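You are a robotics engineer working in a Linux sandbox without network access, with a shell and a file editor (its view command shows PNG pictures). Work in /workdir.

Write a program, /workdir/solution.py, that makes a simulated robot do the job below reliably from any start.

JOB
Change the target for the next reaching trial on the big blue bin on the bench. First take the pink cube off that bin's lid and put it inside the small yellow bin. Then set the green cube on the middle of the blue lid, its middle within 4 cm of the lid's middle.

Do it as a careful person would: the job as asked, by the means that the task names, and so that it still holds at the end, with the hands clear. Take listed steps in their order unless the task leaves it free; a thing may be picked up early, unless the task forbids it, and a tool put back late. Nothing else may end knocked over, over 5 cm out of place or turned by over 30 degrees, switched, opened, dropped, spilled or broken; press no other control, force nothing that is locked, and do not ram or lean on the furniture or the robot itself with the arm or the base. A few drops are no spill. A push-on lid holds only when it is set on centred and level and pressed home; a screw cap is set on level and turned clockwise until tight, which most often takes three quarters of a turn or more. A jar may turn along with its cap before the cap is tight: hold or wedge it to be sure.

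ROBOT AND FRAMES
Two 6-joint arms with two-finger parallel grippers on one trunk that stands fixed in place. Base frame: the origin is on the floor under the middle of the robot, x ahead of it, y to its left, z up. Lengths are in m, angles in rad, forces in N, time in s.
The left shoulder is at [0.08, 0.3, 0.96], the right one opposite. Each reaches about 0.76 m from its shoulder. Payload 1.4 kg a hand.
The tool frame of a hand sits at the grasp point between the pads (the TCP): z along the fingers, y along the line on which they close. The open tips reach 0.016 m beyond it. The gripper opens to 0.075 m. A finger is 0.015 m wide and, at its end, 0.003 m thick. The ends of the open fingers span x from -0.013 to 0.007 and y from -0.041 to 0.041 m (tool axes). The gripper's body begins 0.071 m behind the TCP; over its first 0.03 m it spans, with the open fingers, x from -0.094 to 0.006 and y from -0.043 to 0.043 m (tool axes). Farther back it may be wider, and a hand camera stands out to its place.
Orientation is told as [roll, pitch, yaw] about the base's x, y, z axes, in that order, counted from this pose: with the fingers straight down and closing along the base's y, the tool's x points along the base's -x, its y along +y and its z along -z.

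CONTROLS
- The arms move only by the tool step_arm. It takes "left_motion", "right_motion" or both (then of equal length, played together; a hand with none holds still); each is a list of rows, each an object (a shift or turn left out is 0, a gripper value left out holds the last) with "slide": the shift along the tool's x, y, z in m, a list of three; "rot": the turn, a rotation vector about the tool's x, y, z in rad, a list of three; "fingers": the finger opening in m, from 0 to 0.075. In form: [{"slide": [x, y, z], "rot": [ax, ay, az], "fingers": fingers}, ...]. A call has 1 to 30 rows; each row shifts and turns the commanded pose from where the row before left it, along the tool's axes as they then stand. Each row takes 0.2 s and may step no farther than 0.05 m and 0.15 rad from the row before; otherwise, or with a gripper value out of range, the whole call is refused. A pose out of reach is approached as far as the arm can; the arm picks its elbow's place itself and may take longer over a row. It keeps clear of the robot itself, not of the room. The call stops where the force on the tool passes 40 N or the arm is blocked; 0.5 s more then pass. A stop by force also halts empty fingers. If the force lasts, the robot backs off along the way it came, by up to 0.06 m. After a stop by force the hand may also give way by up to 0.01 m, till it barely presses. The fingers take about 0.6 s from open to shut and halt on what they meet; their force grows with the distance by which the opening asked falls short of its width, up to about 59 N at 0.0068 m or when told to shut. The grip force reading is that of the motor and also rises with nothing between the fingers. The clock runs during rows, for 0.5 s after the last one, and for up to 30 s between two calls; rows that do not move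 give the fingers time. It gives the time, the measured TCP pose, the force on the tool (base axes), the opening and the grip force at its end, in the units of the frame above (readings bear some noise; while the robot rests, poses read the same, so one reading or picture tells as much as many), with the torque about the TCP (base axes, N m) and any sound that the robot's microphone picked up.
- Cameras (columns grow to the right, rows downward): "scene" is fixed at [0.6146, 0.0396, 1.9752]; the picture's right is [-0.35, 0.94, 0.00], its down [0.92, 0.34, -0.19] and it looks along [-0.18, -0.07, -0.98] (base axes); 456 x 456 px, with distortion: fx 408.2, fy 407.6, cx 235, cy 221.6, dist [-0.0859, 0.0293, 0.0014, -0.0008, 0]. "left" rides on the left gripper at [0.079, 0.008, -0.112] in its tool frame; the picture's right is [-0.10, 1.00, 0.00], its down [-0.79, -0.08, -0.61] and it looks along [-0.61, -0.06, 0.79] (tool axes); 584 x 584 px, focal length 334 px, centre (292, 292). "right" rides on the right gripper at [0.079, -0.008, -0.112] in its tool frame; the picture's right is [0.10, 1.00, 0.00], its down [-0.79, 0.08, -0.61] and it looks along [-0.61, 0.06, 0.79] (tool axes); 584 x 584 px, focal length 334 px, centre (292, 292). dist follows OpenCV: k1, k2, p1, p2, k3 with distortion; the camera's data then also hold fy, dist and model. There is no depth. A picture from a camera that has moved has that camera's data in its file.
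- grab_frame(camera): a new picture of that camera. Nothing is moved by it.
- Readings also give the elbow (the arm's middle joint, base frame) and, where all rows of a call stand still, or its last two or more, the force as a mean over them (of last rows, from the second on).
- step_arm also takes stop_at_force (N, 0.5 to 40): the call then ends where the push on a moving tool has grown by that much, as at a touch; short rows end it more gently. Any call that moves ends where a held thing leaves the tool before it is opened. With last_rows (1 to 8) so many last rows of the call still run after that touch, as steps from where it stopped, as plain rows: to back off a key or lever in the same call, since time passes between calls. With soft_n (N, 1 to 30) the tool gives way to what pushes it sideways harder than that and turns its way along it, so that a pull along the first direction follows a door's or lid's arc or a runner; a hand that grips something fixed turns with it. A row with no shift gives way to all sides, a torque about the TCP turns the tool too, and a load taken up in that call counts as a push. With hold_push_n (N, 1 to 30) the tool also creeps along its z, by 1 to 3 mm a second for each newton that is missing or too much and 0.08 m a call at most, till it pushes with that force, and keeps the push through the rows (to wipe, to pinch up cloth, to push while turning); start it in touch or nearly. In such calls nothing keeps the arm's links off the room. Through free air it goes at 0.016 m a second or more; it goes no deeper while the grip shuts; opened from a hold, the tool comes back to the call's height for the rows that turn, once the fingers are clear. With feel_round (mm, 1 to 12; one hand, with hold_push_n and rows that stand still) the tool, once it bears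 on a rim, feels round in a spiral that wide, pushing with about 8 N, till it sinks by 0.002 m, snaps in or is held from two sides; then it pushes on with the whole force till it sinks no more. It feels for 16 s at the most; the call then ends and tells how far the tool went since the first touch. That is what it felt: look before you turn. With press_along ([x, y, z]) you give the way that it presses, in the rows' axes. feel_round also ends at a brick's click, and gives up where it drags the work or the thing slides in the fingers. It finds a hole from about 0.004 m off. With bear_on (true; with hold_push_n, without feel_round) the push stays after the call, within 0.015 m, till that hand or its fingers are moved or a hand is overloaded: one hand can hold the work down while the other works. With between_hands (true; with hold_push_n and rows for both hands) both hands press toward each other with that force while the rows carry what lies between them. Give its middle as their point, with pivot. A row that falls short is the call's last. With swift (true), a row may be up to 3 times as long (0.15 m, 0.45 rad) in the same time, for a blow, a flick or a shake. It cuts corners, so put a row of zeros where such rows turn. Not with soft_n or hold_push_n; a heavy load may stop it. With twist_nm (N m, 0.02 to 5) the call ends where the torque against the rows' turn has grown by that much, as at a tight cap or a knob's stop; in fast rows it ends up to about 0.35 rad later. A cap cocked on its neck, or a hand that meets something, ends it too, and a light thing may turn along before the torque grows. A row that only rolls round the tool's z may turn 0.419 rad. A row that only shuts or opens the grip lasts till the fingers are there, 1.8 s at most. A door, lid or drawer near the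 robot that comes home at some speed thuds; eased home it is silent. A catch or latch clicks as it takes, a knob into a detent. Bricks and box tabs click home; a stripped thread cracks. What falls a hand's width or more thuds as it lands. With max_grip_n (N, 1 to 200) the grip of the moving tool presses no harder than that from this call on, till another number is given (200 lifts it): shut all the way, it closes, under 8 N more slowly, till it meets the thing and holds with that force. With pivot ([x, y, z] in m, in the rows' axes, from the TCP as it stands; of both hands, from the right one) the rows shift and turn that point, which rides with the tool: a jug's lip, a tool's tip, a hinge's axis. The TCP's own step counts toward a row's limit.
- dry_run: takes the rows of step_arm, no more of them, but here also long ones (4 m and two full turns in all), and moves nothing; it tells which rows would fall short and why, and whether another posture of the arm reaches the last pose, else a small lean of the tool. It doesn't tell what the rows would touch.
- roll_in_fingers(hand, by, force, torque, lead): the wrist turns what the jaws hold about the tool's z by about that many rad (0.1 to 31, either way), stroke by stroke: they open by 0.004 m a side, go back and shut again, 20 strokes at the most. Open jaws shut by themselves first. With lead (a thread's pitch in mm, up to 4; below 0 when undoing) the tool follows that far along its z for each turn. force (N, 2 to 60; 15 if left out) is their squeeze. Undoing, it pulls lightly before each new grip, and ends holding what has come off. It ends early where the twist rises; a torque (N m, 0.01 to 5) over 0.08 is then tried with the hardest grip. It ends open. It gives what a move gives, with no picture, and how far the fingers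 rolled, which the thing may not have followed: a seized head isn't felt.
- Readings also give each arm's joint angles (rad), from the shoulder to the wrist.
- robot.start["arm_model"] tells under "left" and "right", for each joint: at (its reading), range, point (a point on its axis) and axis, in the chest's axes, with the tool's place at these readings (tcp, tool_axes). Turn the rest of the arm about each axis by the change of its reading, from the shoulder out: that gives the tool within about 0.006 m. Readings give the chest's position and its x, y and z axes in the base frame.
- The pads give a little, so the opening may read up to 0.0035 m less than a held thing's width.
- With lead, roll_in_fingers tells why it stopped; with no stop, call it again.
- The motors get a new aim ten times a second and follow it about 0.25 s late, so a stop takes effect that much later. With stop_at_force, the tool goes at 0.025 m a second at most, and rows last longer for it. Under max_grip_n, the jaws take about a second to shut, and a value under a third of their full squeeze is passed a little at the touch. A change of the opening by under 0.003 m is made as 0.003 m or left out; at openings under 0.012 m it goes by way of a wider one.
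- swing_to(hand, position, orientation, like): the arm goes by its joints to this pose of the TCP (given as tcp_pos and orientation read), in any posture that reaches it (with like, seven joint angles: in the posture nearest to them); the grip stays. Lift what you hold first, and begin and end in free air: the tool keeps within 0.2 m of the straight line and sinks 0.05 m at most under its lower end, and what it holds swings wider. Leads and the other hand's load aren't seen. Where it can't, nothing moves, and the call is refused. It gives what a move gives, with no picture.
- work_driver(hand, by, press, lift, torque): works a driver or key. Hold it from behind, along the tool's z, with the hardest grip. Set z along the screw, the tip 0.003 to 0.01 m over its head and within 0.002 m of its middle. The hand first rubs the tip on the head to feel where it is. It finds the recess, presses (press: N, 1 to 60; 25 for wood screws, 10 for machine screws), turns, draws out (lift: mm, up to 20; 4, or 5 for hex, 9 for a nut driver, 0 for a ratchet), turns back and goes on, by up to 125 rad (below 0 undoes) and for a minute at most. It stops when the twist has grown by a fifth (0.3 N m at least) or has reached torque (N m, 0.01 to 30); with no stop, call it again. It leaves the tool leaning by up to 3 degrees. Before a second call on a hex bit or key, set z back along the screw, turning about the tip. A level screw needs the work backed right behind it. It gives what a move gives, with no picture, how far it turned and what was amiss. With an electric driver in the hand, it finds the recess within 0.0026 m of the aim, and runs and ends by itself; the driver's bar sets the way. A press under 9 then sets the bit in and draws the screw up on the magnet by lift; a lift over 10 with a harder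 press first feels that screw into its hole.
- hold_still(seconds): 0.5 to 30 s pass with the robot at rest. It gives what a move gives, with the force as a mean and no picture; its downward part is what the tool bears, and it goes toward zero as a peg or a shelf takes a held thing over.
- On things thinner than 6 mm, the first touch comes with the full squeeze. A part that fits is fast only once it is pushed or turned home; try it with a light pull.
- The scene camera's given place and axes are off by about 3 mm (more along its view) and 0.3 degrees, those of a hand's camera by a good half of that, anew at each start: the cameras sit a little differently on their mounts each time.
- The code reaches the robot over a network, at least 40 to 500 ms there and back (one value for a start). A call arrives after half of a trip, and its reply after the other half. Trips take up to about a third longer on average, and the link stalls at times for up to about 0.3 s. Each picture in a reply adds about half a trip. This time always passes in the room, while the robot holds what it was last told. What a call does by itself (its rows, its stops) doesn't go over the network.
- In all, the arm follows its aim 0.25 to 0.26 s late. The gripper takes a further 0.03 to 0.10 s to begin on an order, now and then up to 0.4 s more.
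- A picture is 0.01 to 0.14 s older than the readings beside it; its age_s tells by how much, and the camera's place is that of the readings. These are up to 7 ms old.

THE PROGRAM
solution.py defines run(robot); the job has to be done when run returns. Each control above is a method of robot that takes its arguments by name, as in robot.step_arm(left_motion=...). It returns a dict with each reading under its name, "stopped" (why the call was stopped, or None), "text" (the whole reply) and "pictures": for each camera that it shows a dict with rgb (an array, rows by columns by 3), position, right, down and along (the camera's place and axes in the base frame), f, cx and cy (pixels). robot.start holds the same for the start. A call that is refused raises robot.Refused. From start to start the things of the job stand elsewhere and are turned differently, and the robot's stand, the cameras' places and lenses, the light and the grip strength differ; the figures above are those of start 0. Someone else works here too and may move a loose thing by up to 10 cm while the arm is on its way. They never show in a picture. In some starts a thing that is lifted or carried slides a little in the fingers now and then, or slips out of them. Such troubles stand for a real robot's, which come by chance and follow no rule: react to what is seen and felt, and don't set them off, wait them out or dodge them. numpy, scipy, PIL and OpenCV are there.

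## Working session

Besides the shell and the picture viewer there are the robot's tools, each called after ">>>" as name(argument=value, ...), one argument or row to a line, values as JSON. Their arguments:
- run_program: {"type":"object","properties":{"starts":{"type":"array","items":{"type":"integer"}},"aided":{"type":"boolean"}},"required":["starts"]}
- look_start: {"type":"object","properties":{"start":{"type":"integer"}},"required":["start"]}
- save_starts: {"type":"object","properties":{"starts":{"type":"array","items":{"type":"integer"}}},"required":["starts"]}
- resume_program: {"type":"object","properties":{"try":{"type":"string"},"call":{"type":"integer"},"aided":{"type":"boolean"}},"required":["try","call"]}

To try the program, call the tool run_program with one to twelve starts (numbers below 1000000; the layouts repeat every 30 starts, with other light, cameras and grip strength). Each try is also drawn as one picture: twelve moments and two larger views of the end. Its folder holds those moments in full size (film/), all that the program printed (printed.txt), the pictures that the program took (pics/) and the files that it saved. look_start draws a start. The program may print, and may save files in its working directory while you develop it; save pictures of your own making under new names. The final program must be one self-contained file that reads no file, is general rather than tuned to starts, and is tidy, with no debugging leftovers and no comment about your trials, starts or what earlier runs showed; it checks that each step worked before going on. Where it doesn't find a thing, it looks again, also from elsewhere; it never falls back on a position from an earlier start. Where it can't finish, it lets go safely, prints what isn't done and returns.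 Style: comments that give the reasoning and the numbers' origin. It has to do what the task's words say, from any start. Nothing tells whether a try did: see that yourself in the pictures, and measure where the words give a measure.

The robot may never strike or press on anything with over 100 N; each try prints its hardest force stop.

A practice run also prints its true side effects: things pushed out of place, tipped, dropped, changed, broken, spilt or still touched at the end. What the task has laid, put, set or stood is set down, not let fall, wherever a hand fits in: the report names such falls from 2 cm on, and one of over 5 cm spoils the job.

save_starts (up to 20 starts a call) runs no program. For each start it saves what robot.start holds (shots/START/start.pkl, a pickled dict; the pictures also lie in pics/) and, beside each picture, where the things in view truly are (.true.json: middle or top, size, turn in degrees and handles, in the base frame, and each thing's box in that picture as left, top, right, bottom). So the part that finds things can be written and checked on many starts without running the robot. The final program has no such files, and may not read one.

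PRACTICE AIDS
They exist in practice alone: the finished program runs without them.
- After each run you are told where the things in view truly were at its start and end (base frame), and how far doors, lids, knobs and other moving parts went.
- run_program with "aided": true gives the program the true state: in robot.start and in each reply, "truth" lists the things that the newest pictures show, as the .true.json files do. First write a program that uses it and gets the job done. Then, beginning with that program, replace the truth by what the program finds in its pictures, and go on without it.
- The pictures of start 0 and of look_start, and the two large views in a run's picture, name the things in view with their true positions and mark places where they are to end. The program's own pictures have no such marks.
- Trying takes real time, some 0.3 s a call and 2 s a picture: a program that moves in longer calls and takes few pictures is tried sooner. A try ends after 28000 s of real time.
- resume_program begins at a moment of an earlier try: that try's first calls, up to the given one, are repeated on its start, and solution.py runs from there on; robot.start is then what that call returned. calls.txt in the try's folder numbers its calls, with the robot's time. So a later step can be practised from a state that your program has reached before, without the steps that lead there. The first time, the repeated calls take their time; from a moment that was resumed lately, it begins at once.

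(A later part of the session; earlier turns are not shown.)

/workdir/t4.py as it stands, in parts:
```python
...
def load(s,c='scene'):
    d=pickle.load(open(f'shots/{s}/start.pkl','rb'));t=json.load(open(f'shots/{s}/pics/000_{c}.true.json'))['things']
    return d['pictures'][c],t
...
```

>>> run_program(
  starts=[1,0,4,11,15,25,37,39],
  aided=true,
)

```text
start 1: the program ran to its end; ended at 46 s after 37 calls; force stops 0; side effects: none; picture: runs/007_start1/film.png
truly, at the start (base frame, m): cube middle [0.6, -0.03, 1.054], turned 0.0 degrees; cube bin middle [0.597, 0.317, 0.822], turned 113.0 degrees; cube middle [0.57, -0.25, 1.054], turned 0.0 degrees; rover bin lid panel top [0.66, -0.192, 1.035], turned 0.0 degrees; cube middle [0.53, 0.321, 0.779], turned -136.0 degrees; cube middle [0.554, 0.266, 0.779], turned -147.0 degrees; cube middle [0.609, 0.289, 0.779], turned -169.0 degrees; rover bin middle [0.66, -0.2, 0.91], turned 0.0 degrees; rover bin lid middle [0.66, -0.2, 1.049], turned 0.0 degrees
truly, at the end (base frame, m): cube middle [0.6, -0.03, 1.054], turned 0.0 degrees; cube bin middle [0.597, 0.317, 0.822], turned 113.0 degrees; cube middle [0.583, -0.251, 1.054], turned 6.0 degrees; rover bin lid panel top [0.66, -0.192, 1.035], turned 0.0 degrees; cube middle [0.609, 0.289, 0.779], turned -169.0 degrees; cube middle [0.53, 0.321, 0.779], turned -136.0 degrees; cube middle [0.554, 0.266, 0.779], turned -147.0 degrees
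left cmd [0.379 0.298 1.   ] err [ 0.0005 -0.0005 -0.0048] [ 0.    0.72 -0.11] None slack 0.028
left cmd [0.27 0.45 1.12] err [-0.0002  0.0008 -0.004 ] [-0.42  0.53  0.14] None slack 0.017
right cmd [ 0.286 -0.303  1.   ] err [ 0.0014  0.001  -0.0017] [-0.17  0.6  -0.14] None slack 0.029
right cmd [ 0.27 -0.45  1.12] err [ 0.002   0.0004 -0.0022] [-0.27 -0.07  0.09] None slack 0.017
right cmd [ 0.36 -0.3   1.14] err [-0.0036 -0.0007 -0.0005] [-0.03  0.71 -0.53] None slack 0.029
right cmd [ 0.543 -0.03   1.123] err [-0.0001 -0.0024  0.0042] [ 0.48 -0.42  0.19] None slack 0.004
right cmd [ 0.566 -0.03   1.09 ] err [-0.0017 -0.0001  0.0079] [ 0.51 -0.6  -0.22] None slack 0.011
right cmd [ 0.543 -0.03   1.123] err [0.0008 0.     0.0033] [ 0.39 -0.31  0.28] None slack 0.004
right cmd [ 0.521 -0.25   1.121] err [0.0018 0.0177 0.0034] [ 0.23 -2.87 -0.12] None slack -0.006
right cmd [ 0.544 -0.25   1.088] err [ 0.0032  0.0196 -0.0032] [ 0.09 -1.78 -0.05] None slack 0.002
right cmd [ 0.557 -0.25   1.069] err [0.0048 0.0185 0.0101] [-0.09 -4.07 -0.07] None slack 0.005
right cmd [ 0.521 -0.25   1.121] err [0.002  0.0159 0.    ] [-0.14 -2.41  0.02] None slack -0.006
right cmd [ 0.612 -0.209  1.122] err [-0.0021  0.017   0.0041] [-0.06 -1.97 -0.32] None slack -0.001
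right cmd [ 0.634 -0.202  1.089] err [-0.0006  0.0154  0.01  ] [-0.02 -2.45 -0.1 ] None slack 0.003
right cmd [ 0.612 -0.209  1.122] err [ 0.0044  0.0183 -0.0103] [-0.28 -0.89 -0.32] None slack -0.001
right cmd [ 0.36 -0.3   1.14] err [ 0.0033  0.0184 -0.0049] [ 0.28 -2.85  0.02] None slack 0.029
right cmd [ 0.27 -0.45  1.12] err [ 0.0023  0.0191 -0.0083] [-0.3  -2.84  0.18] None slack 0.017
left cmd [0.38 0.2  1.14] err [-0.0033  0.0005 -0.0008] [-0.06  0.21  0.58] None slack 0.036
left cmd [ 0.538 -0.019  1.13 ] err [0.0006 0.0003 0.0035] [-0.5  -0.96 -0.34] None slack 0.003
left cmd [0.567 0.317 1.1  ] err [-0.0009  0.0009  0.0059] [ 0.03 -0.75  0.19] None slack 0.032
left cmd [0.587 0.317 0.97 ] err [-0.0003 -0.0004  0.002 ] [ 0.46 -0.32 -0.21] None slack 0.015
left cmd [0.615 0.325 0.91 ] err [ 0.0026 -0.0017  0.0069] [ 0.49 -1.54  0.02] None slack -0.001

start 0: the program ran to its end; ended at 44 s after 35 calls; force stops 0; side effects: none; picture: runs/007_start0/film.png
truly, at the start (base frame, m): cube middle [0.55, -0.08, 1.054], turned 0.0 degrees; cube bin middle [0.543, 0.224, 0.822], turned 77.0 degrees; cube middle [0.52, -0.3, 1.054], turned 0.0 degrees; rover bin lid panel top [0.61, -0.242, 1.035], turned 0.0 degrees; cube middle [0.491, 0.266, 0.779], turned -172.0 degrees; cube middle [0.478, 0.208, 0.779], turned 177.0 degrees; cube middle [0.537, 0.195, 0.779], turned 155.0 degrees; rover bin lid middle [0.61, -0.25, 1.049], turned 0.0 degrees; rover bin middle [0.61, -0.25, 0.91], turned 0.0 degrees
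truly, at the end (base frame, m): cube middle [0.55, -0.08, 1.054], turned 0.0 degrees; cube bin middle [0.543, 0.224, 0.822], turned 77.0 degrees; cube middle [0.52, -0.3, 1.054], turned 0.0 degrees; rover bin lid panel top [0.61, -0.242, 1.035], turned 0.0 degrees; cube middle [0.537, 0.195, 0.779], turned 155.0 degrees; cube middle [0.491, 0.266, 0.779], turned -172.0 degrees; cube middle [0.478, 0.208, 0.779], turned 177.0 degrees; rover bin lid middle [0.61, -0.25, 1.049], turned 0.0 degrees; rover bin middle [0.61, -0.25, 0.91], turned 0.0 degrees
left cmd [0.27 0.45 1.12] err [-0.0022 -0.0004 -0.0059] [-0.27  1.07  0.25] None slack 0.017
right cmd [ 0.27 -0.45  1.12] err [-0.0016 -0.0003 -0.0033] [0.89 0.85 0.  ] None slack 0.017
right cmd [ 0.36 -0.3   1.14] err [-0.0026 -0.001  -0.0017] [-0.08  0.46 -0.78] None slack 0.028
right cmd [ 0.5  -0.08  1.12] err [-0.0026 -0.008   0.0038] [ 0.61 -0.81  0.64] None slack -0.006
right cmd [ 0.523 -0.08   1.087] err [-0.0055 -0.0061 -0.005 ] [-0.4   0.62  0.3 ] None slack 0.003
right cmd [ 0.5  -0.08  1.12] err [-0.0056 -0.0104  0.0038] [ 0.43 -0.58  0.43] None slack -0.006
right cmd [ 0.471 -0.3    1.121] err [-0.0062 -0.0068 -0.0004] [-0.1  -0.14  0.06] None slack 0.009
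right cmd [ 0.494 -0.3    1.089] err [-0.0084 -0.0065  0.0061] [-0.2  -0.6   0.06] None slack 0.024
right cmd [ 0.507 -0.3    1.07 ] err [-0.0074 -0.0073  0.0041] [-0.15 -0.31  0.14] None slack 0.031
right cmd [ 0.471 -0.3    1.121] err [-0.0022 -0.0066 -0.0066] [-0.15  0.84  0.14] None slack 0.009
right cmd [ 0.558 -0.233  1.12 ] err [-0.0058 -0.0082 -0.0062] [0.03 0.68 0.41] None slack -0.007
right cmd [ 0.581 -0.237  1.087] err [-0.0039 -0.0042 -0.0048] [-0.1   0.71  0.3 ] None slack 0.001
right cmd [ 0.558 -0.233  1.12 ] err [-0.006  -0.0093  0.0016] [ 0.12 -0.55  0.39] None slack -0.007
right cmd [ 0.36 -0.3   1.14] err [-0.0015 -0.0102  0.0026] [-0.15 -0.42  0.14] None slack 0.028
right cmd [ 0.27 -0.45  1.12] err [-0.0004 -0.009   0.0003] [-0.24 -0.42  1.01] None slack 0.017
left cmd [0.38 0.2  1.14] err [-0.0039  0.0025 -0.0021] [0.13 0.75 0.3 ] None slack 0.036
left cmd [ 0.533 -0.018  1.13 ] err [-0.0091  0.0139 -0.0061] [1.26 1.58 3.22] None slack -0.011
left cmd [0.513 0.224 1.1  ] err [-0.0164  0.0091  0.0013] [0.44 0.42 2.09] None slack 0.074
left cmd [0.533 0.224 0.97 ] err [-0.0233  0.0114  0.0041] [0.27 0.04 2.36] None slack 0.061
left cmd [0.562 0.22  0.91 ] err [-0.0241  0.0122  0.0067] [0.23 0.35 2.36] None slack 0.046

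start 4: the program ran to its end; ended at 39 s after 35 calls; force stops 0; side effects: none; picture: runs/007_start4/film.png
truly, at the start (base frame, m): cube middle [0.5, 0.02, 1.054], turned 0.0 degrees; cube bin middle [0.485, 0.331, 0.822], turned 98.0 degrees; cube middle [0.47, -0.2, 1.054], turned 0.0 degrees; rover bin lid panel top [0.56, -0.142, 1.035], turned 0.0 degrees; cube middle [0.43, 0.293, 0.779], turned -162.0 degrees; cube middle [0.421, 0.352, 0.779], turned -151.0 degrees; cube middle [0.489, 0.301, 0.779], turned 176.0 degrees; rover bin lid middle [0.56, -0.15, 1.049], turned 0.0 degrees
truly, at the end (base frame, m): cube middle [0.5, 0.02, 1.054], turned 0.0 degrees; cube bin middle [0.485, 0.331, 0.822], turned 98.0 degrees; cube middle [0.47, -0.2, 1.054], turned 0.0 degrees; rover bin lid panel top [0.56, -0.142, 1.035], turned 0.0 degrees; cube middle [0.489, 0.301, 0.779], turned 176.0 degrees; cube middle [0.421, 0.352, 0.779], turned -151.0 degrees; cube middle [0.43, 0.293, 0.779], turned -162.0 degrees; rover bin lid middle [0.56, -0.15, 1.049], turned 0.0 degrees
left cmd [0.27 0.45 1.12] err [-0.0023 -0.0006 -0.0044] [-0.43  1.25  0.16] None slack 0.017
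right cmd [ 0.27 -0.45  1.12] err [-0.0009  0.0003 -0.0036] [1.1  0.99 0.06] None slack 0.017
right cmd [ 0.36 -0.3   1.14] err [-0.0031 -0.0012 -0.0014] [ 0.02  0.71 -0.9 ] None slack 0.028
right cmd [0.447 0.015 1.123] err [-0.0052 -0.018   0.0015] [0.25 0.44 0.49] None slack -0.010
right cmd [0.47  0.017 1.09 ] err [-0.0059 -0.0166 -0.0061] [-0.59  0.88  0.15] None slack 0.001
right cmd [0.447 0.015 1.123] err [-0.0034 -0.0183  0.0013] [0.27 0.21 0.37] None slack -0.010
right cmd [ 0.421 -0.2    1.121] err [-0.002  -0.0162 -0.0031] [-0.2   0.09  0.4 ] None slack 0.014
right cmd [ 0.444 -0.2    1.089] err [-0.0067 -0.0175  0.0044] [ 0.   -0.31  0.17] None slack 0.029
right cmd [ 0.457 -0.2    1.07 ] err [-0.0067 -0.0157  0.0035] [-0.1   0.03  0.17] None slack 0.036
right cmd [ 0.421 -0.2    1.121] err [-0.0019 -0.0185 -0.0041] [-0.2   0.89  0.4 ] None slack 0.014
right cmd [ 0.509 -0.151  1.121] err [ 0.0036 -0.0169  0.0089] [ 0.85 -3.1  -0.54] None slack -0.007
right cmd [ 0.532 -0.147  1.088] err [-0.0027 -0.0162 -0.0061] [-0.52  1.02 -0.54] None slack 0.001
right cmd [ 0.509 -0.151  1.121] err [ 0.0064 -0.016   0.0058] [ 0.75 -3.   -0.55] None slack -0.007
right cmd [ 0.36 -0.3   1.14] err [-0.0017 -0.0178 -0.0003] [-0.3   0.37  0.14] None slack 0.028
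right cmd [ 0.27 -0.45  1.12] err [-0.0011 -0.0157  0.0008] [-0.01 -0.22  0.72] None slack 0.017
left cmd [0.38 0.2  1.14] err [-0.0014  0.0014 -0.0014] [0.1  0.28 0.4 ] None slack 0.036
left cmd [0.445 0.02  1.129] err [-0.0072  0.0222  0.0044] [-0.55 -0.7  -2.73] None slack -0.015
left cmd [0.455 0.331 1.1  ] err [ 0.0073  0.0215 -0.0017] [-0.15  0.26 -2.4 ] None slack 0.076
left cmd [0.475 0.331 0.97 ] err [0.0051 0.0203 0.0034] [-0.15 -0.84 -2.52] None slack 0.074
left cmd [0.505 0.334 0.91 ] err [0.003  0.0183 0.0033] [-0.21 -0.44 -2.85] None slack 0.081

start 11: the program ran to its end; ended at 45 s after 35 calls; force stops 0; side effects: none; picture: runs/007_start11/film.png
truly, at the start (base frame, m): cube middle [0.55, 0.02, 1.054], turned 0.0 degrees; cube bin middle [0.546, 0.287, 0.822], turned 73.0 degrees; cube middle [0.52, -0.2, 1.054], turned 0.0 degrees; rover bin lid panel top [0.61, -0.142, 1.035], turned 0.0 degrees; cube middle [0.48, 0.275, 0.779], turned 173.0 degrees; cube middle [0.497, 0.333, 0.779], turned -176.0 degrees; cube middle [0.537, 0.258, 0.779], turned 151.0 degrees
truly, at the end (base frame, m): cube middle [0.55, 0.02, 1.054], turned 0.0 degrees; cube bin middle [0.546, 0.287, 0.822], turned 73.0 degrees; cube middle [0.52, -0.2, 1.054], turned 0.0 degrees; rover bin lid panel top [0.61, -0.142, 1.035], turned 0.0 degrees; cube middle [0.537, 0.258, 0.779], turned 151.0 degrees; cube middle [0.497, 0.333, 0.779], turned -176.0 degrees; cube middle [0.48, 0.275, 0.779], turned 173.0 degrees
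left cmd [0.27 0.45 1.12] err [-0.001  -0.0003 -0.0044] [-0.65  1.12 -0.03] None slack 0.017
right cmd [ 0.27 -0.45  1.12] err [-0.0021  0.0003 -0.0034] [0.89 0.85 0.17] None slack 0.017
right cmd [ 0.36 -0.3   1.14] err [-0.0035 -0.0017 -0.0024] [-0.02  0.65 -0.65] None slack 0.028
right cmd [ 0.53  -0.024  1.122] err [-0.0044 -0.0141  0.001 ] [-0.17 -0.19 -2.64] None slack -0.009
right cmd [ 0.539 -0.003  1.089] err [-0.0051 -0.0111 -0.0075] [-0.71  1.18 -1.77] None slack -0.000
right cmd [ 0.53  -0.024  1.122] err [-0.0079 -0.0075  0.0062] [ 0.17 -0.81 -2.04] None slack -0.009
right cmd [ 0.471 -0.2    1.121] err [-0.0131 -0.0045  0.0034] [ 0.04 -0.48 -1.35] None slack 0.001
right cmd [ 0.494 -0.2    1.089] err [-0.0143 -0.0068  0.0039] [-0.01 -0.48 -1.89] None slack 0.018
right cmd [ 0.507 -0.2    1.07 ] err [-0.0154 -0.0079  0.0053] [-0.01 -0.37 -2.12] None slack 0.022
right cmd [ 0.471 -0.2    1.121] err [-0.0109 -0.0072 -0.0055] [-0.09  0.78 -1.78] None slack 0.001
right cmd [ 0.557 -0.147  1.12 ] err [-0.0146 -0.0128  0.0009] [ 0.34  0.55 -2.13] None slack -0.004
right cmd [ 0.58  -0.145  1.087] err [-0.0154 -0.0104  0.0078] [ 0.22 -0.2  -2.11] None slack 0.002
right cmd [ 0.557 -0.147  1.12 ] err [-0.0091 -0.0118 -0.0045] [ 0.06  0.3  -1.83] None slack -0.004
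right cmd [ 0.36 -0.3   1.14] err [-0.0131 -0.0033  0.0041] [-0.28 -0.26 -2.46] None slack 0.028
right cmd [ 0.27 -0.45  1.12] err [-0.0203  0.0015  0.0038] [-0.31 -0.51 -1.68] None slack 0.017
left cmd [0.38 0.2  1.14] err [-0.002   0.0015 -0.0007] [-0.03  0.44  0.43] None slack 0.036
left cmd [0.492 0.025 1.131] err [-0.0098  0.015   0.0086] [-0.85 -0.82 -1.68] None slack -0.011
left cmd [0.516 0.287 1.1  ] err [-0.0048  0.0129  0.0024] [ 0.21  0.28 -0.46] None slack 0.071
left cmd [0.536 0.287 0.97 ] err [-0.0062  0.0145  0.0051] [-0.3  -0.28 -0.98] None slack 0.061
left cmd [0.565 0.281 0.91 ] err [-0.0085  0.0143  0.0055] [-0.   -0.01 -1.16] None slack 0.047

start 15: the program ran to its end; ended at 44 s after 35 calls; force stops 0; side effects: none; picture: runs/007_start15/film.png
truly, at the start (base frame, m): cube middle [0.55, -0.03, 1.054], turned 0.0 degrees; cube bin middle [0.564, 0.209, 0.822], turned 92.0 degrees; cube middle [0.52, -0.25, 1.054], turned 0.0 degrees; rover bin lid panel top [0.61, -0.192, 1.035], turned 0.0 degrees; cube middle [0.503, 0.237, 0.779], turned -157.0 degrees; cube middle [0.505, 0.177, 0.779], turned -168.0 degrees; cube middle [0.565, 0.179, 0.779], turned 170.0 degrees
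truly, at the end (base frame, m): cube middle [0.55, -0.03, 1.054], turned 0.0 degrees; cube bin middle [0.564, 0.209, 0.822], turned 92.0 degrees; cube middle [0.52, -0.25, 1.054], turned 0.0 degrees; rover bin lid panel top [0.61, -0.192, 1.035], turned 0.0 degrees; cube middle [0.565, 0.179, 0.779], turned 170.0 degrees; cube middle [0.503, 0.237, 0.779], turned -157.0 degrees; cube middle [0.505, 0.177, 0.779], turned -168.0 degrees; rover bin middle [0.61, -0.2, 0.91], turned 0.0 degrees; rover bin lid middle [0.61, -0.2, 1.049], turned 0.0 degrees
left cmd [0.27 0.45 1.12] err [ 0.0002  0.0011 -0.0068] [-0.73  1.07  0.02] None slack 0.017
right cmd [ 0.27 -0.45  1.12] err [-0.0013  0.0001 -0.0039] [ 0.65  0.92 -0.02] None slack 0.017
right cmd [ 0.36 -0.3   1.14] err [-0.0042 -0.0016  0.001 ] [ 0.07  0.14 -0.48] None slack 0.028
right cmd [ 0.498 -0.039  1.123] err [-0.0048 -0.0071  0.007 ] [ 0.52 -0.59  0.48] None slack -0.004
right cmd [ 0.521 -0.035  1.09 ] err [-0.0052 -0.0043 -0.0018] [0.03 0.31 0.11] None slack 0.004
right cmd [ 0.498 -0.039  1.123] err [-0.0031 -0.0078 -0.0044] [-0.16  0.39  0.35] None slack -0.004
right cmd [ 0.471 -0.25   1.121] err [-0.004  -0.0092 -0.0017] [-0.2  -0.08 -0.4 ] None slack 0.008
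right cmd [ 0.494 -0.25   1.089] err [-0.0078 -0.0102  0.0018] [-0.1  -0.37 -0.23] None slack 0.023
right cmd [ 0.507 -0.25   1.07 ] err [-0.0084 -0.0088  0.0062] [-0.1  -1.   -0.34] None slack 0.029
right cmd [ 0.471 -0.25   1.121] err [-0.0035 -0.0112 -0.0078] [-0.15  0.32 -0.2 ] None slack 0.008
right cmd [ 0.558 -0.187  1.12 ] err [-0.0077 -0.0104  0.0025] [ 0.13 -0.41  0.17] None slack -0.006
right cmd [ 0.581 -0.189  1.087] err [-0.007  -0.0069  0.0004] [ 0.01  0.12 -0.27] None slack 0.001
right cmd [ 0.558 -0.187  1.12 ] err [-0.0061 -0.0105  0.0043] [ 0.16 -0.64 -0.02] None slack -0.006
right cmd [ 0.36 -0.3   1.14] err [-0.0006 -0.0067  0.0019] [ 0.14 -0.25 -0.3 ] None slack 0.028
right cmd [ 0.27 -0.45  1.12] err [-0.002  -0.007  -0.0009] [-0.01 -0.22  0.72] None slack 0.017
left cmd [0.38 0.2  1.14] err [-0.0032  0.0012  0.0001] [0.02 0.31 0.5 ] None slack 0.036
left cmd [ 0.487 -0.03   1.131] err [-0.0032  0.0108  0.0033] [-0.1   0.38 -0.94] None slack -0.006
left cmd [0.534 0.209 1.1  ] err [-0.0017  0.0076 -0.0045] [ 0.32  1.03 -0.7 ] None slack 0.055
left cmd [0.554 0.209 0.97 ] err [-0.0048  0.0071  0.002 ] [ 0.21 -0.13 -0.98] None slack 0.039
left cmd [0.584 0.21  0.91 ] err [-0.0044  0.006   0.0031] [ 0.   -0.01 -0.68] None slack 0.024

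start 25: the program ran to its end; ended at 51 s after 37 calls; force stops 0; side effects: none; picture: runs/007_start25/film.png
truly, at the start (base frame, m): cube middle [0.6, -0.08, 1.054], turned 0.0 degrees; cube bin middle [0.592, 0.262, 0.822], turned 104.0 degrees; cube middle [0.57, -0.3, 1.054], turned 0.0 degrees; rover bin lid panel top [0.66, -0.242, 1.035], turned 0.0 degrees; cube middle [0.527, 0.277, 0.779], turned -145.0 degrees; cube middle [0.541, 0.218, 0.779], turned -156.0 degrees; cube middle [0.599, 0.233, 0.779], turned -178.0 degrees; rover bin middle [0.66, -0.25, 0.91], turned 0.0 degrees; rover bin lid middle [0.66, -0.25, 1.049], turned 0.0 degrees
truly, at the end (base frame, m): cube middle [0.6, -0.08, 1.054], turned 0.0 degrees; cube bin middle [0.592, 0.262, 0.822], turned 104.0 degrees; cube middle [0.57, -0.3, 1.054], turned 0.0 degrees; rover bin lid panel top [0.66, -0.242, 1.035], turned 0.0 degrees; cube middle [0.599, 0.233, 0.779], turned -178.0 degrees; cube middle [0.541, 0.218, 0.779], turned -156.0 degrees; cube middle [0.527, 0.277, 0.779], turned -145.0 degrees; rover bin lid middle [0.66, -0.25, 1.049], turned 0.0 degrees
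left cmd [0.377 0.303 1.   ] err [-0.0001  0.0008 -0.0043] [0.17 1.12 0.26] None slack 0.028
left cmd [0.27 0.45 1.12] err [ 0.0009 -0.0001 -0.0047] [0.14 0.45 0.28] None slack 0.017
right cmd [ 0.288 -0.3    1.   ] err [-0.0006 -0.0002 -0.0037] [-0.    0.78  0.17] None slack 0.029
right cmd [ 0.27 -0.45  1.12] err [-0.0003  0.0014 -0.0017] [-0.1  -0.17 -0.14] None slack 0.017
right cmd [ 0.36 -0.3   1.14] err [-0.0036 -0.0006 -0.0016] [-0.07  0.7  -0.63] None slack 0.028
right cmd [ 0.544 -0.08   1.125] err [-0.0055 -0.0048  0.0106] [ 1.12 -1.8   0.49] None slack -0.006
right cmd [ 0.567 -0.08   1.092] err [-0.0052 -0.0017 -0.0105] [-0.63  1.3   0.24] None slack 0.002
right cmd [ 0.544 -0.08   1.125] err [-0.0047 -0.0064  0.008 ] [ 0.79 -1.39  0.39] None slack -0.006
right cmd [ 0.521 -0.3    1.121] err [ 0.0214 -0.0046  0.0168] [-0.21 -7.91  0.11] None slack -0.006
right cmd [ 0.544 -0.3    1.088] err [-0.0031 -0.0032 -0.0101] [-0.15  1.49  0.19] None slack 0.004
right cmd [ 0.557 -0.3    1.069] err [-0.0061 -0.0036 -0.0001] [-0.19  0.23  0.16] None slack 0.007
right cmd [ 0.521 -0.3    1.121] err [ 0.0191 -0.0043  0.0184] [-0.21 -7.8   0.11] None slack -0.006
right cmd [ 0.615 -0.258  1.119] err [-0.0071 -0.0065  0.0055] [-0.13 -0.59 -0.23] None slack -0.000
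right cmd [ 0.636 -0.251  1.086] err [-0.0054 -0.0069 -0.0001] [-0.16  0.13  0.49] None slack 0.004
right cmd [ 0.615 -0.258  1.119] err [-0.0028 -0.0038 -0.004 ] [-0.02  0.06  0.23] None slack -0.000
right cmd [ 0.36 -0.3   1.14] err [-0.0015 -0.0045  0.    ] [ 0.24 -0.06  0.66] None slack 0.028
right cmd [ 0.27 -0.45  1.12] err [-0.0012 -0.006   0.0032] [-0.71 -0.75  0.75] None slack 0.017
left cmd [0.38 0.2  1.14] err [-0.0029  0.0005 -0.0028] [0.32 0.62 0.54] None slack 0.036
left cmd [ 0.537 -0.069  1.129] err [-0.0008  0.0009  0.004 ] [-0.44 -0.23 -0.34] None slack 0.001
left cmd [0.562 0.262 1.1  ] err [-0.0005 -0.0001  0.0059] [ 0.13 -0.81  0.12] None slack 0.037
left cmd [0.582 0.262 0.97 ] err [ 0.     -0.0025  0.0025] [ 0.68 -0.44 -0.29] None slack 0.019
left cmd [0.611 0.267 0.91 ] err [ 0.0014 -0.0007  0.005 ] [ 0.3  -0.76  0.03] None slack 0.003

start 37: the program ran to its end; ended at 40 s after 37 calls; force stops 0; side effects: none; picture: runs/007_start37/film.png
truly, at the start (base frame, m): cube middle [0.6, -0.03, 1.054], turned 0.0 degrees; cube bin middle [0.588, 0.302, 0.822], turned 107.0 degrees; cube middle [0.57, -0.25, 1.054], turned 0.0 degrees; rover bin lid panel top [0.66, -0.192, 1.035], turned 0.0 degrees; cube middle [0.522, 0.313, 0.779], turned -142.0 degrees; cube middle [0.54, 0.255, 0.779], turned -153.0 degrees; cube middle [0.597, 0.273, 0.779], turned -175.0 degrees; rover bin middle [0.66, -0.2, 0.91], turned 0.0 degrees; rover bin lid middle [0.66, -0.2, 1.049], turned 0.0 degrees
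truly, at the end (base frame, m): cube middle [0.6, -0.03, 1.054], turned 0.0 degrees; cube bin middle [0.588, 0.302, 0.822], turned 107.0 degrees; cube middle [0.57, -0.25, 1.054], turned 0.0 degrees; rover bin lid panel top [0.66, -0.192, 1.035], turned 0.0 degrees; cube middle [0.597, 0.273, 0.779], turned -175.0 degrees; cube middle [0.522, 0.313, 0.779], turned -142.0 degrees; cube middle [0.54, 0.255, 0.779], turned -153.0 degrees
left cmd [0.377 0.3   1.   ] err [-0.0004  0.0004 -0.0043] [ 0.29  0.77 -0.35] None slack 0.028
left cmd [0.27 0.45 1.12] err [ 0.0007  0.0004 -0.0028] [-0.1   0.38  0.14] None slack 0.017
right cmd [ 0.286 -0.299  1.   ] err [-0.0004 -0.0002 -0.004 ] [0.11 0.37 0.25] None slack 0.028
right cmd [ 0.27 -0.45  1.12] err [-0.0005  0.0005 -0.0015] [-0.17  0.   -0.17] None slack 0.017
right cmd [ 0.36 -0.3   1.14] err [-0.0027 -0.0019 -0.0017] [ 0.02  0.42 -0.42] None slack 0.028
right cmd [ 0.543 -0.03   1.123] err [-0.001  -0.0009  0.0029] [ 0.61 -0.42  0.21] None slack 0.004
right cmd [ 0.566 -0.03   1.09 ] err [-0.0039  0.0008  0.008 ] [ 0.8  -0.72 -0.25] None slack 0.011
right cmd [ 0.543 -0.03   1.123] err [-0.0012 -0.0004  0.0037] [ 0.67 -0.6   0.19] None slack 0.004
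right cmd [ 0.521 -0.25   1.121] err [-0.0013  0.0088  0.0016] [ 0.09 -1.89 -0.05] None slack -0.006
right cmd [ 0.544 -0.25   1.088] err [ 0.0003  0.0112 -0.004 ] [-0.1  -1.09 -0.06] None slack 0.002
right cmd [ 0.557 -0.25   1.069] err [-0.0016  0.0106  0.0049] [ 0.1  -2.01  0.06] None slack 0.005
right cmd [ 0.521 -0.25   1.121] err [-0.0004  0.008   0.0024] [ 0.1  -2.18  0.18] None slack -0.006
right cmd [ 0.612 -0.209  1.122] err [-0.004  0.008  0.004] [ 0.01 -1.27 -0.26] None slack -0.001
right cmd [ 0.634 -0.202  1.089] err [-0.0014  0.0062  0.0074] [ 0.04 -1.93 -0.19] None slack 0.003
right cmd [ 0.612 -0.209  1.122] err [ 0.0007  0.0092 -0.0061] [-0.13 -0.59 -0.29] None slack -0.001
right cmd [ 0.36 -0.3   1.14] err [ 0.0017  0.011  -0.0043] [ 0.21 -1.69  0.24] None slack 0.028
right cmd [ 0.27 -0.45  1.12] err [ 0.0017  0.0098 -0.0056] [ 0.02 -1.83  0.36] None slack 0.017
left cmd [0.38 0.2  1.14] err [-0.0035  0.0031 -0.0022] [0.05 0.54 0.47] None slack 0.036
left cmd [ 0.538 -0.019  1.131] err [-0.0034  0.0049 -0.003 ] [ 0.17  0.6  -0.27] None slack -0.004
left cmd [0.558 0.302 1.1  ] err [-0.0034  0.0038  0.0015] [-0.13 -0.23 -0.02] None slack 0.042
left cmd [0.578 0.302 0.97 ] err [-0.0034  0.0034  0.0029] [ 0.52 -0.16 -0.48] None slack 0.025
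left cmd [0.607 0.308 0.91 ] err [-0.0027  0.0024  0.0037] [ 0.15 -0.5  -0.21] None slack 0.009

start 39: the program ran to its end; ended at 48 s after 35 calls; force stops 0; side effects: none; picture: runs/007_start39/film.png
truly, at the start (base frame, m): cube middle [0.55, -0.08, 1.054], turned 0.0 degrees; cube bin middle [0.545, 0.331, 0.822], turned 109.0 degrees; cube middle [0.52, -0.3, 1.054], turned 0.0 degrees; rover bin lid panel top [0.61, -0.242, 1.035], turned 0.0 degrees; cube middle [0.478, 0.339, 0.779], turned -140.0 degrees; cube middle [0.498, 0.283, 0.779], turned -151.0 degrees; cube middle [0.555, 0.303, 0.779], turned -173.0 degrees; rover bin lid middle [0.61, -0.25, 1.049], turned 0.0 degrees; rover bin middle [0.61, -0.25, 0.91], turned 0.0 degrees
truly, at the end (base frame, m): cube middle [0.55, -0.08, 1.054], turned 0.0 degrees; cube bin middle [0.545, 0.331, 0.822], turned 109.0 degrees; cube middle [0.52, -0.3, 1.054], turned 0.0 degrees; rover bin lid panel top [0.61, -0.242, 1.035], turned 0.0 degrees; cube middle [0.478, 0.339, 0.779], turned -140.0 degrees; cube middle [0.555, 0.303, 0.779], turned -173.0 degrees; cube middle [0.498, 0.283, 0.779], turned -151.0 degrees; rover bin lid middle [0.61, -0.25, 1.049], turned 0.0 degrees
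left cmd [0.27 0.45 1.12] err [-0.0004 -0.0007 -0.0038] [-0.14  0.95 -0.01] None slack 0.017
right cmd [ 0.27 -0.45  1.12] err [-0.0024  0.0004 -0.0038] [0.69 0.9  0.06] None slack 0.017
right cmd [ 0.36 -0.3   1.14] err [-0.0028 -0.0002 -0.0014] [ 0.1   0.49 -0.75] None slack 0.028
right cmd [ 0.5  -0.08  1.12] err [-0.0055 -0.0093  0.0049] [ 0.22 -0.52  0.7 ] None slack -0.006
right cmd [ 0.523 -0.08   1.087] err [-0.0031 -0.0065 -0.0028] [-0.22  0.33  0.22] None slack 0.003
right cmd [ 0.5  -0.08  1.12] err [-0.0029 -0.0082  0.0011] [ 0.31 -0.29  0.55] None slack -0.006
right cmd [ 0.471 -0.3    1.121] err [-0.003  -0.0073  0.0014] [-0.1  -0.2   0.23] None slack 0.009
right cmd [ 0.494 -0.3    1.089] err [-0.0056 -0.0075  0.0055] [-0.2  -0.6   0.17] None slack 0.024
right cmd [ 0.507 -0.3    1.07 ] err [-0.0045 -0.0077  0.0039] [-0.2  -0.42  0.17] None slack 0.031
right cmd [ 0.471 -0.3    1.121] err [-0.0006 -0.0073 -0.0063] [-0.2   0.72  0.06] None slack 0.009
right cmd [ 0.558 -0.233  1.12 ] err [-0.013  -0.0131  0.0045] [0.43 0.21 1.45] None slack -0.007
right cmd [ 0.581 -0.237  1.087] err [-0.0118 -0.0118 -0.0034] [0.22 1.29 1.  ] None slack 0.000
right cmd [ 0.558 -0.233  1.12 ] err [-0.0128 -0.0152  0.0058] [ 0.3  -0.06  1.27] None slack -0.007
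right cmd [ 0.36 -0.3   1.14] err [-0.0073 -0.018   0.0036] [-0.34  0.59  1.11] None slack 0.028
right cmd [ 0.27 -0.45  1.12] err [-0.0067 -0.0156  0.0024] [0.1  0.7  1.78] None slack 0.017
left cmd [0.38 0.2  1.14] err [-0.0041  0.0025 -0.0009] [0.18 0.25 0.48] None slack 0.036
left cmd [ 0.533 -0.018  1.13 ] err [-0.0073  0.0176  0.0006] [1.   0.52 4.18] None slack -0.011
left cmd [0.515 0.331 1.1  ] err [-0.0285  0.0092  0.0098] [0.87 0.18 2.26] None slack 0.071
left cmd [0.535 0.331 0.97 ] err [-0.0305  0.0129  0.0099] [1.17 0.35 2.96] None slack 0.061
left cmd [0.564 0.338 0.91 ] err [-0.0341  0.0158  0.0079] [1.2  0.68 3.32] None slack 0.047
```

```bash
cd /workdir && cat > t7.py <<'E'
import pickle,glob,numpy as np,cv2
from PIL import Image
R=[]
for f in sorted(glob.glob('runs/007_*/log.pkl')):
    log=pickle.load(open(f,'rb'))
    d={(e['cam'],e['tag']):e for e in log}
    R.append(np.hstack([cv2.resize(d[k]['pic']['rgb'][::-1,::-1],(240,240),interpolation=cv2.INTER_AREA) for k in [('scene','park'),('right','pink_near'),('right','green_far'),('right','green_at'),('right','mid_near'),('left','pink_far'),('left','box_far'),('left','box_at')]]))
Image.fromarray(np.vstack(R)).save('/tmp/a.png')
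E
python3 t7.py
```

```text
(no output)
```

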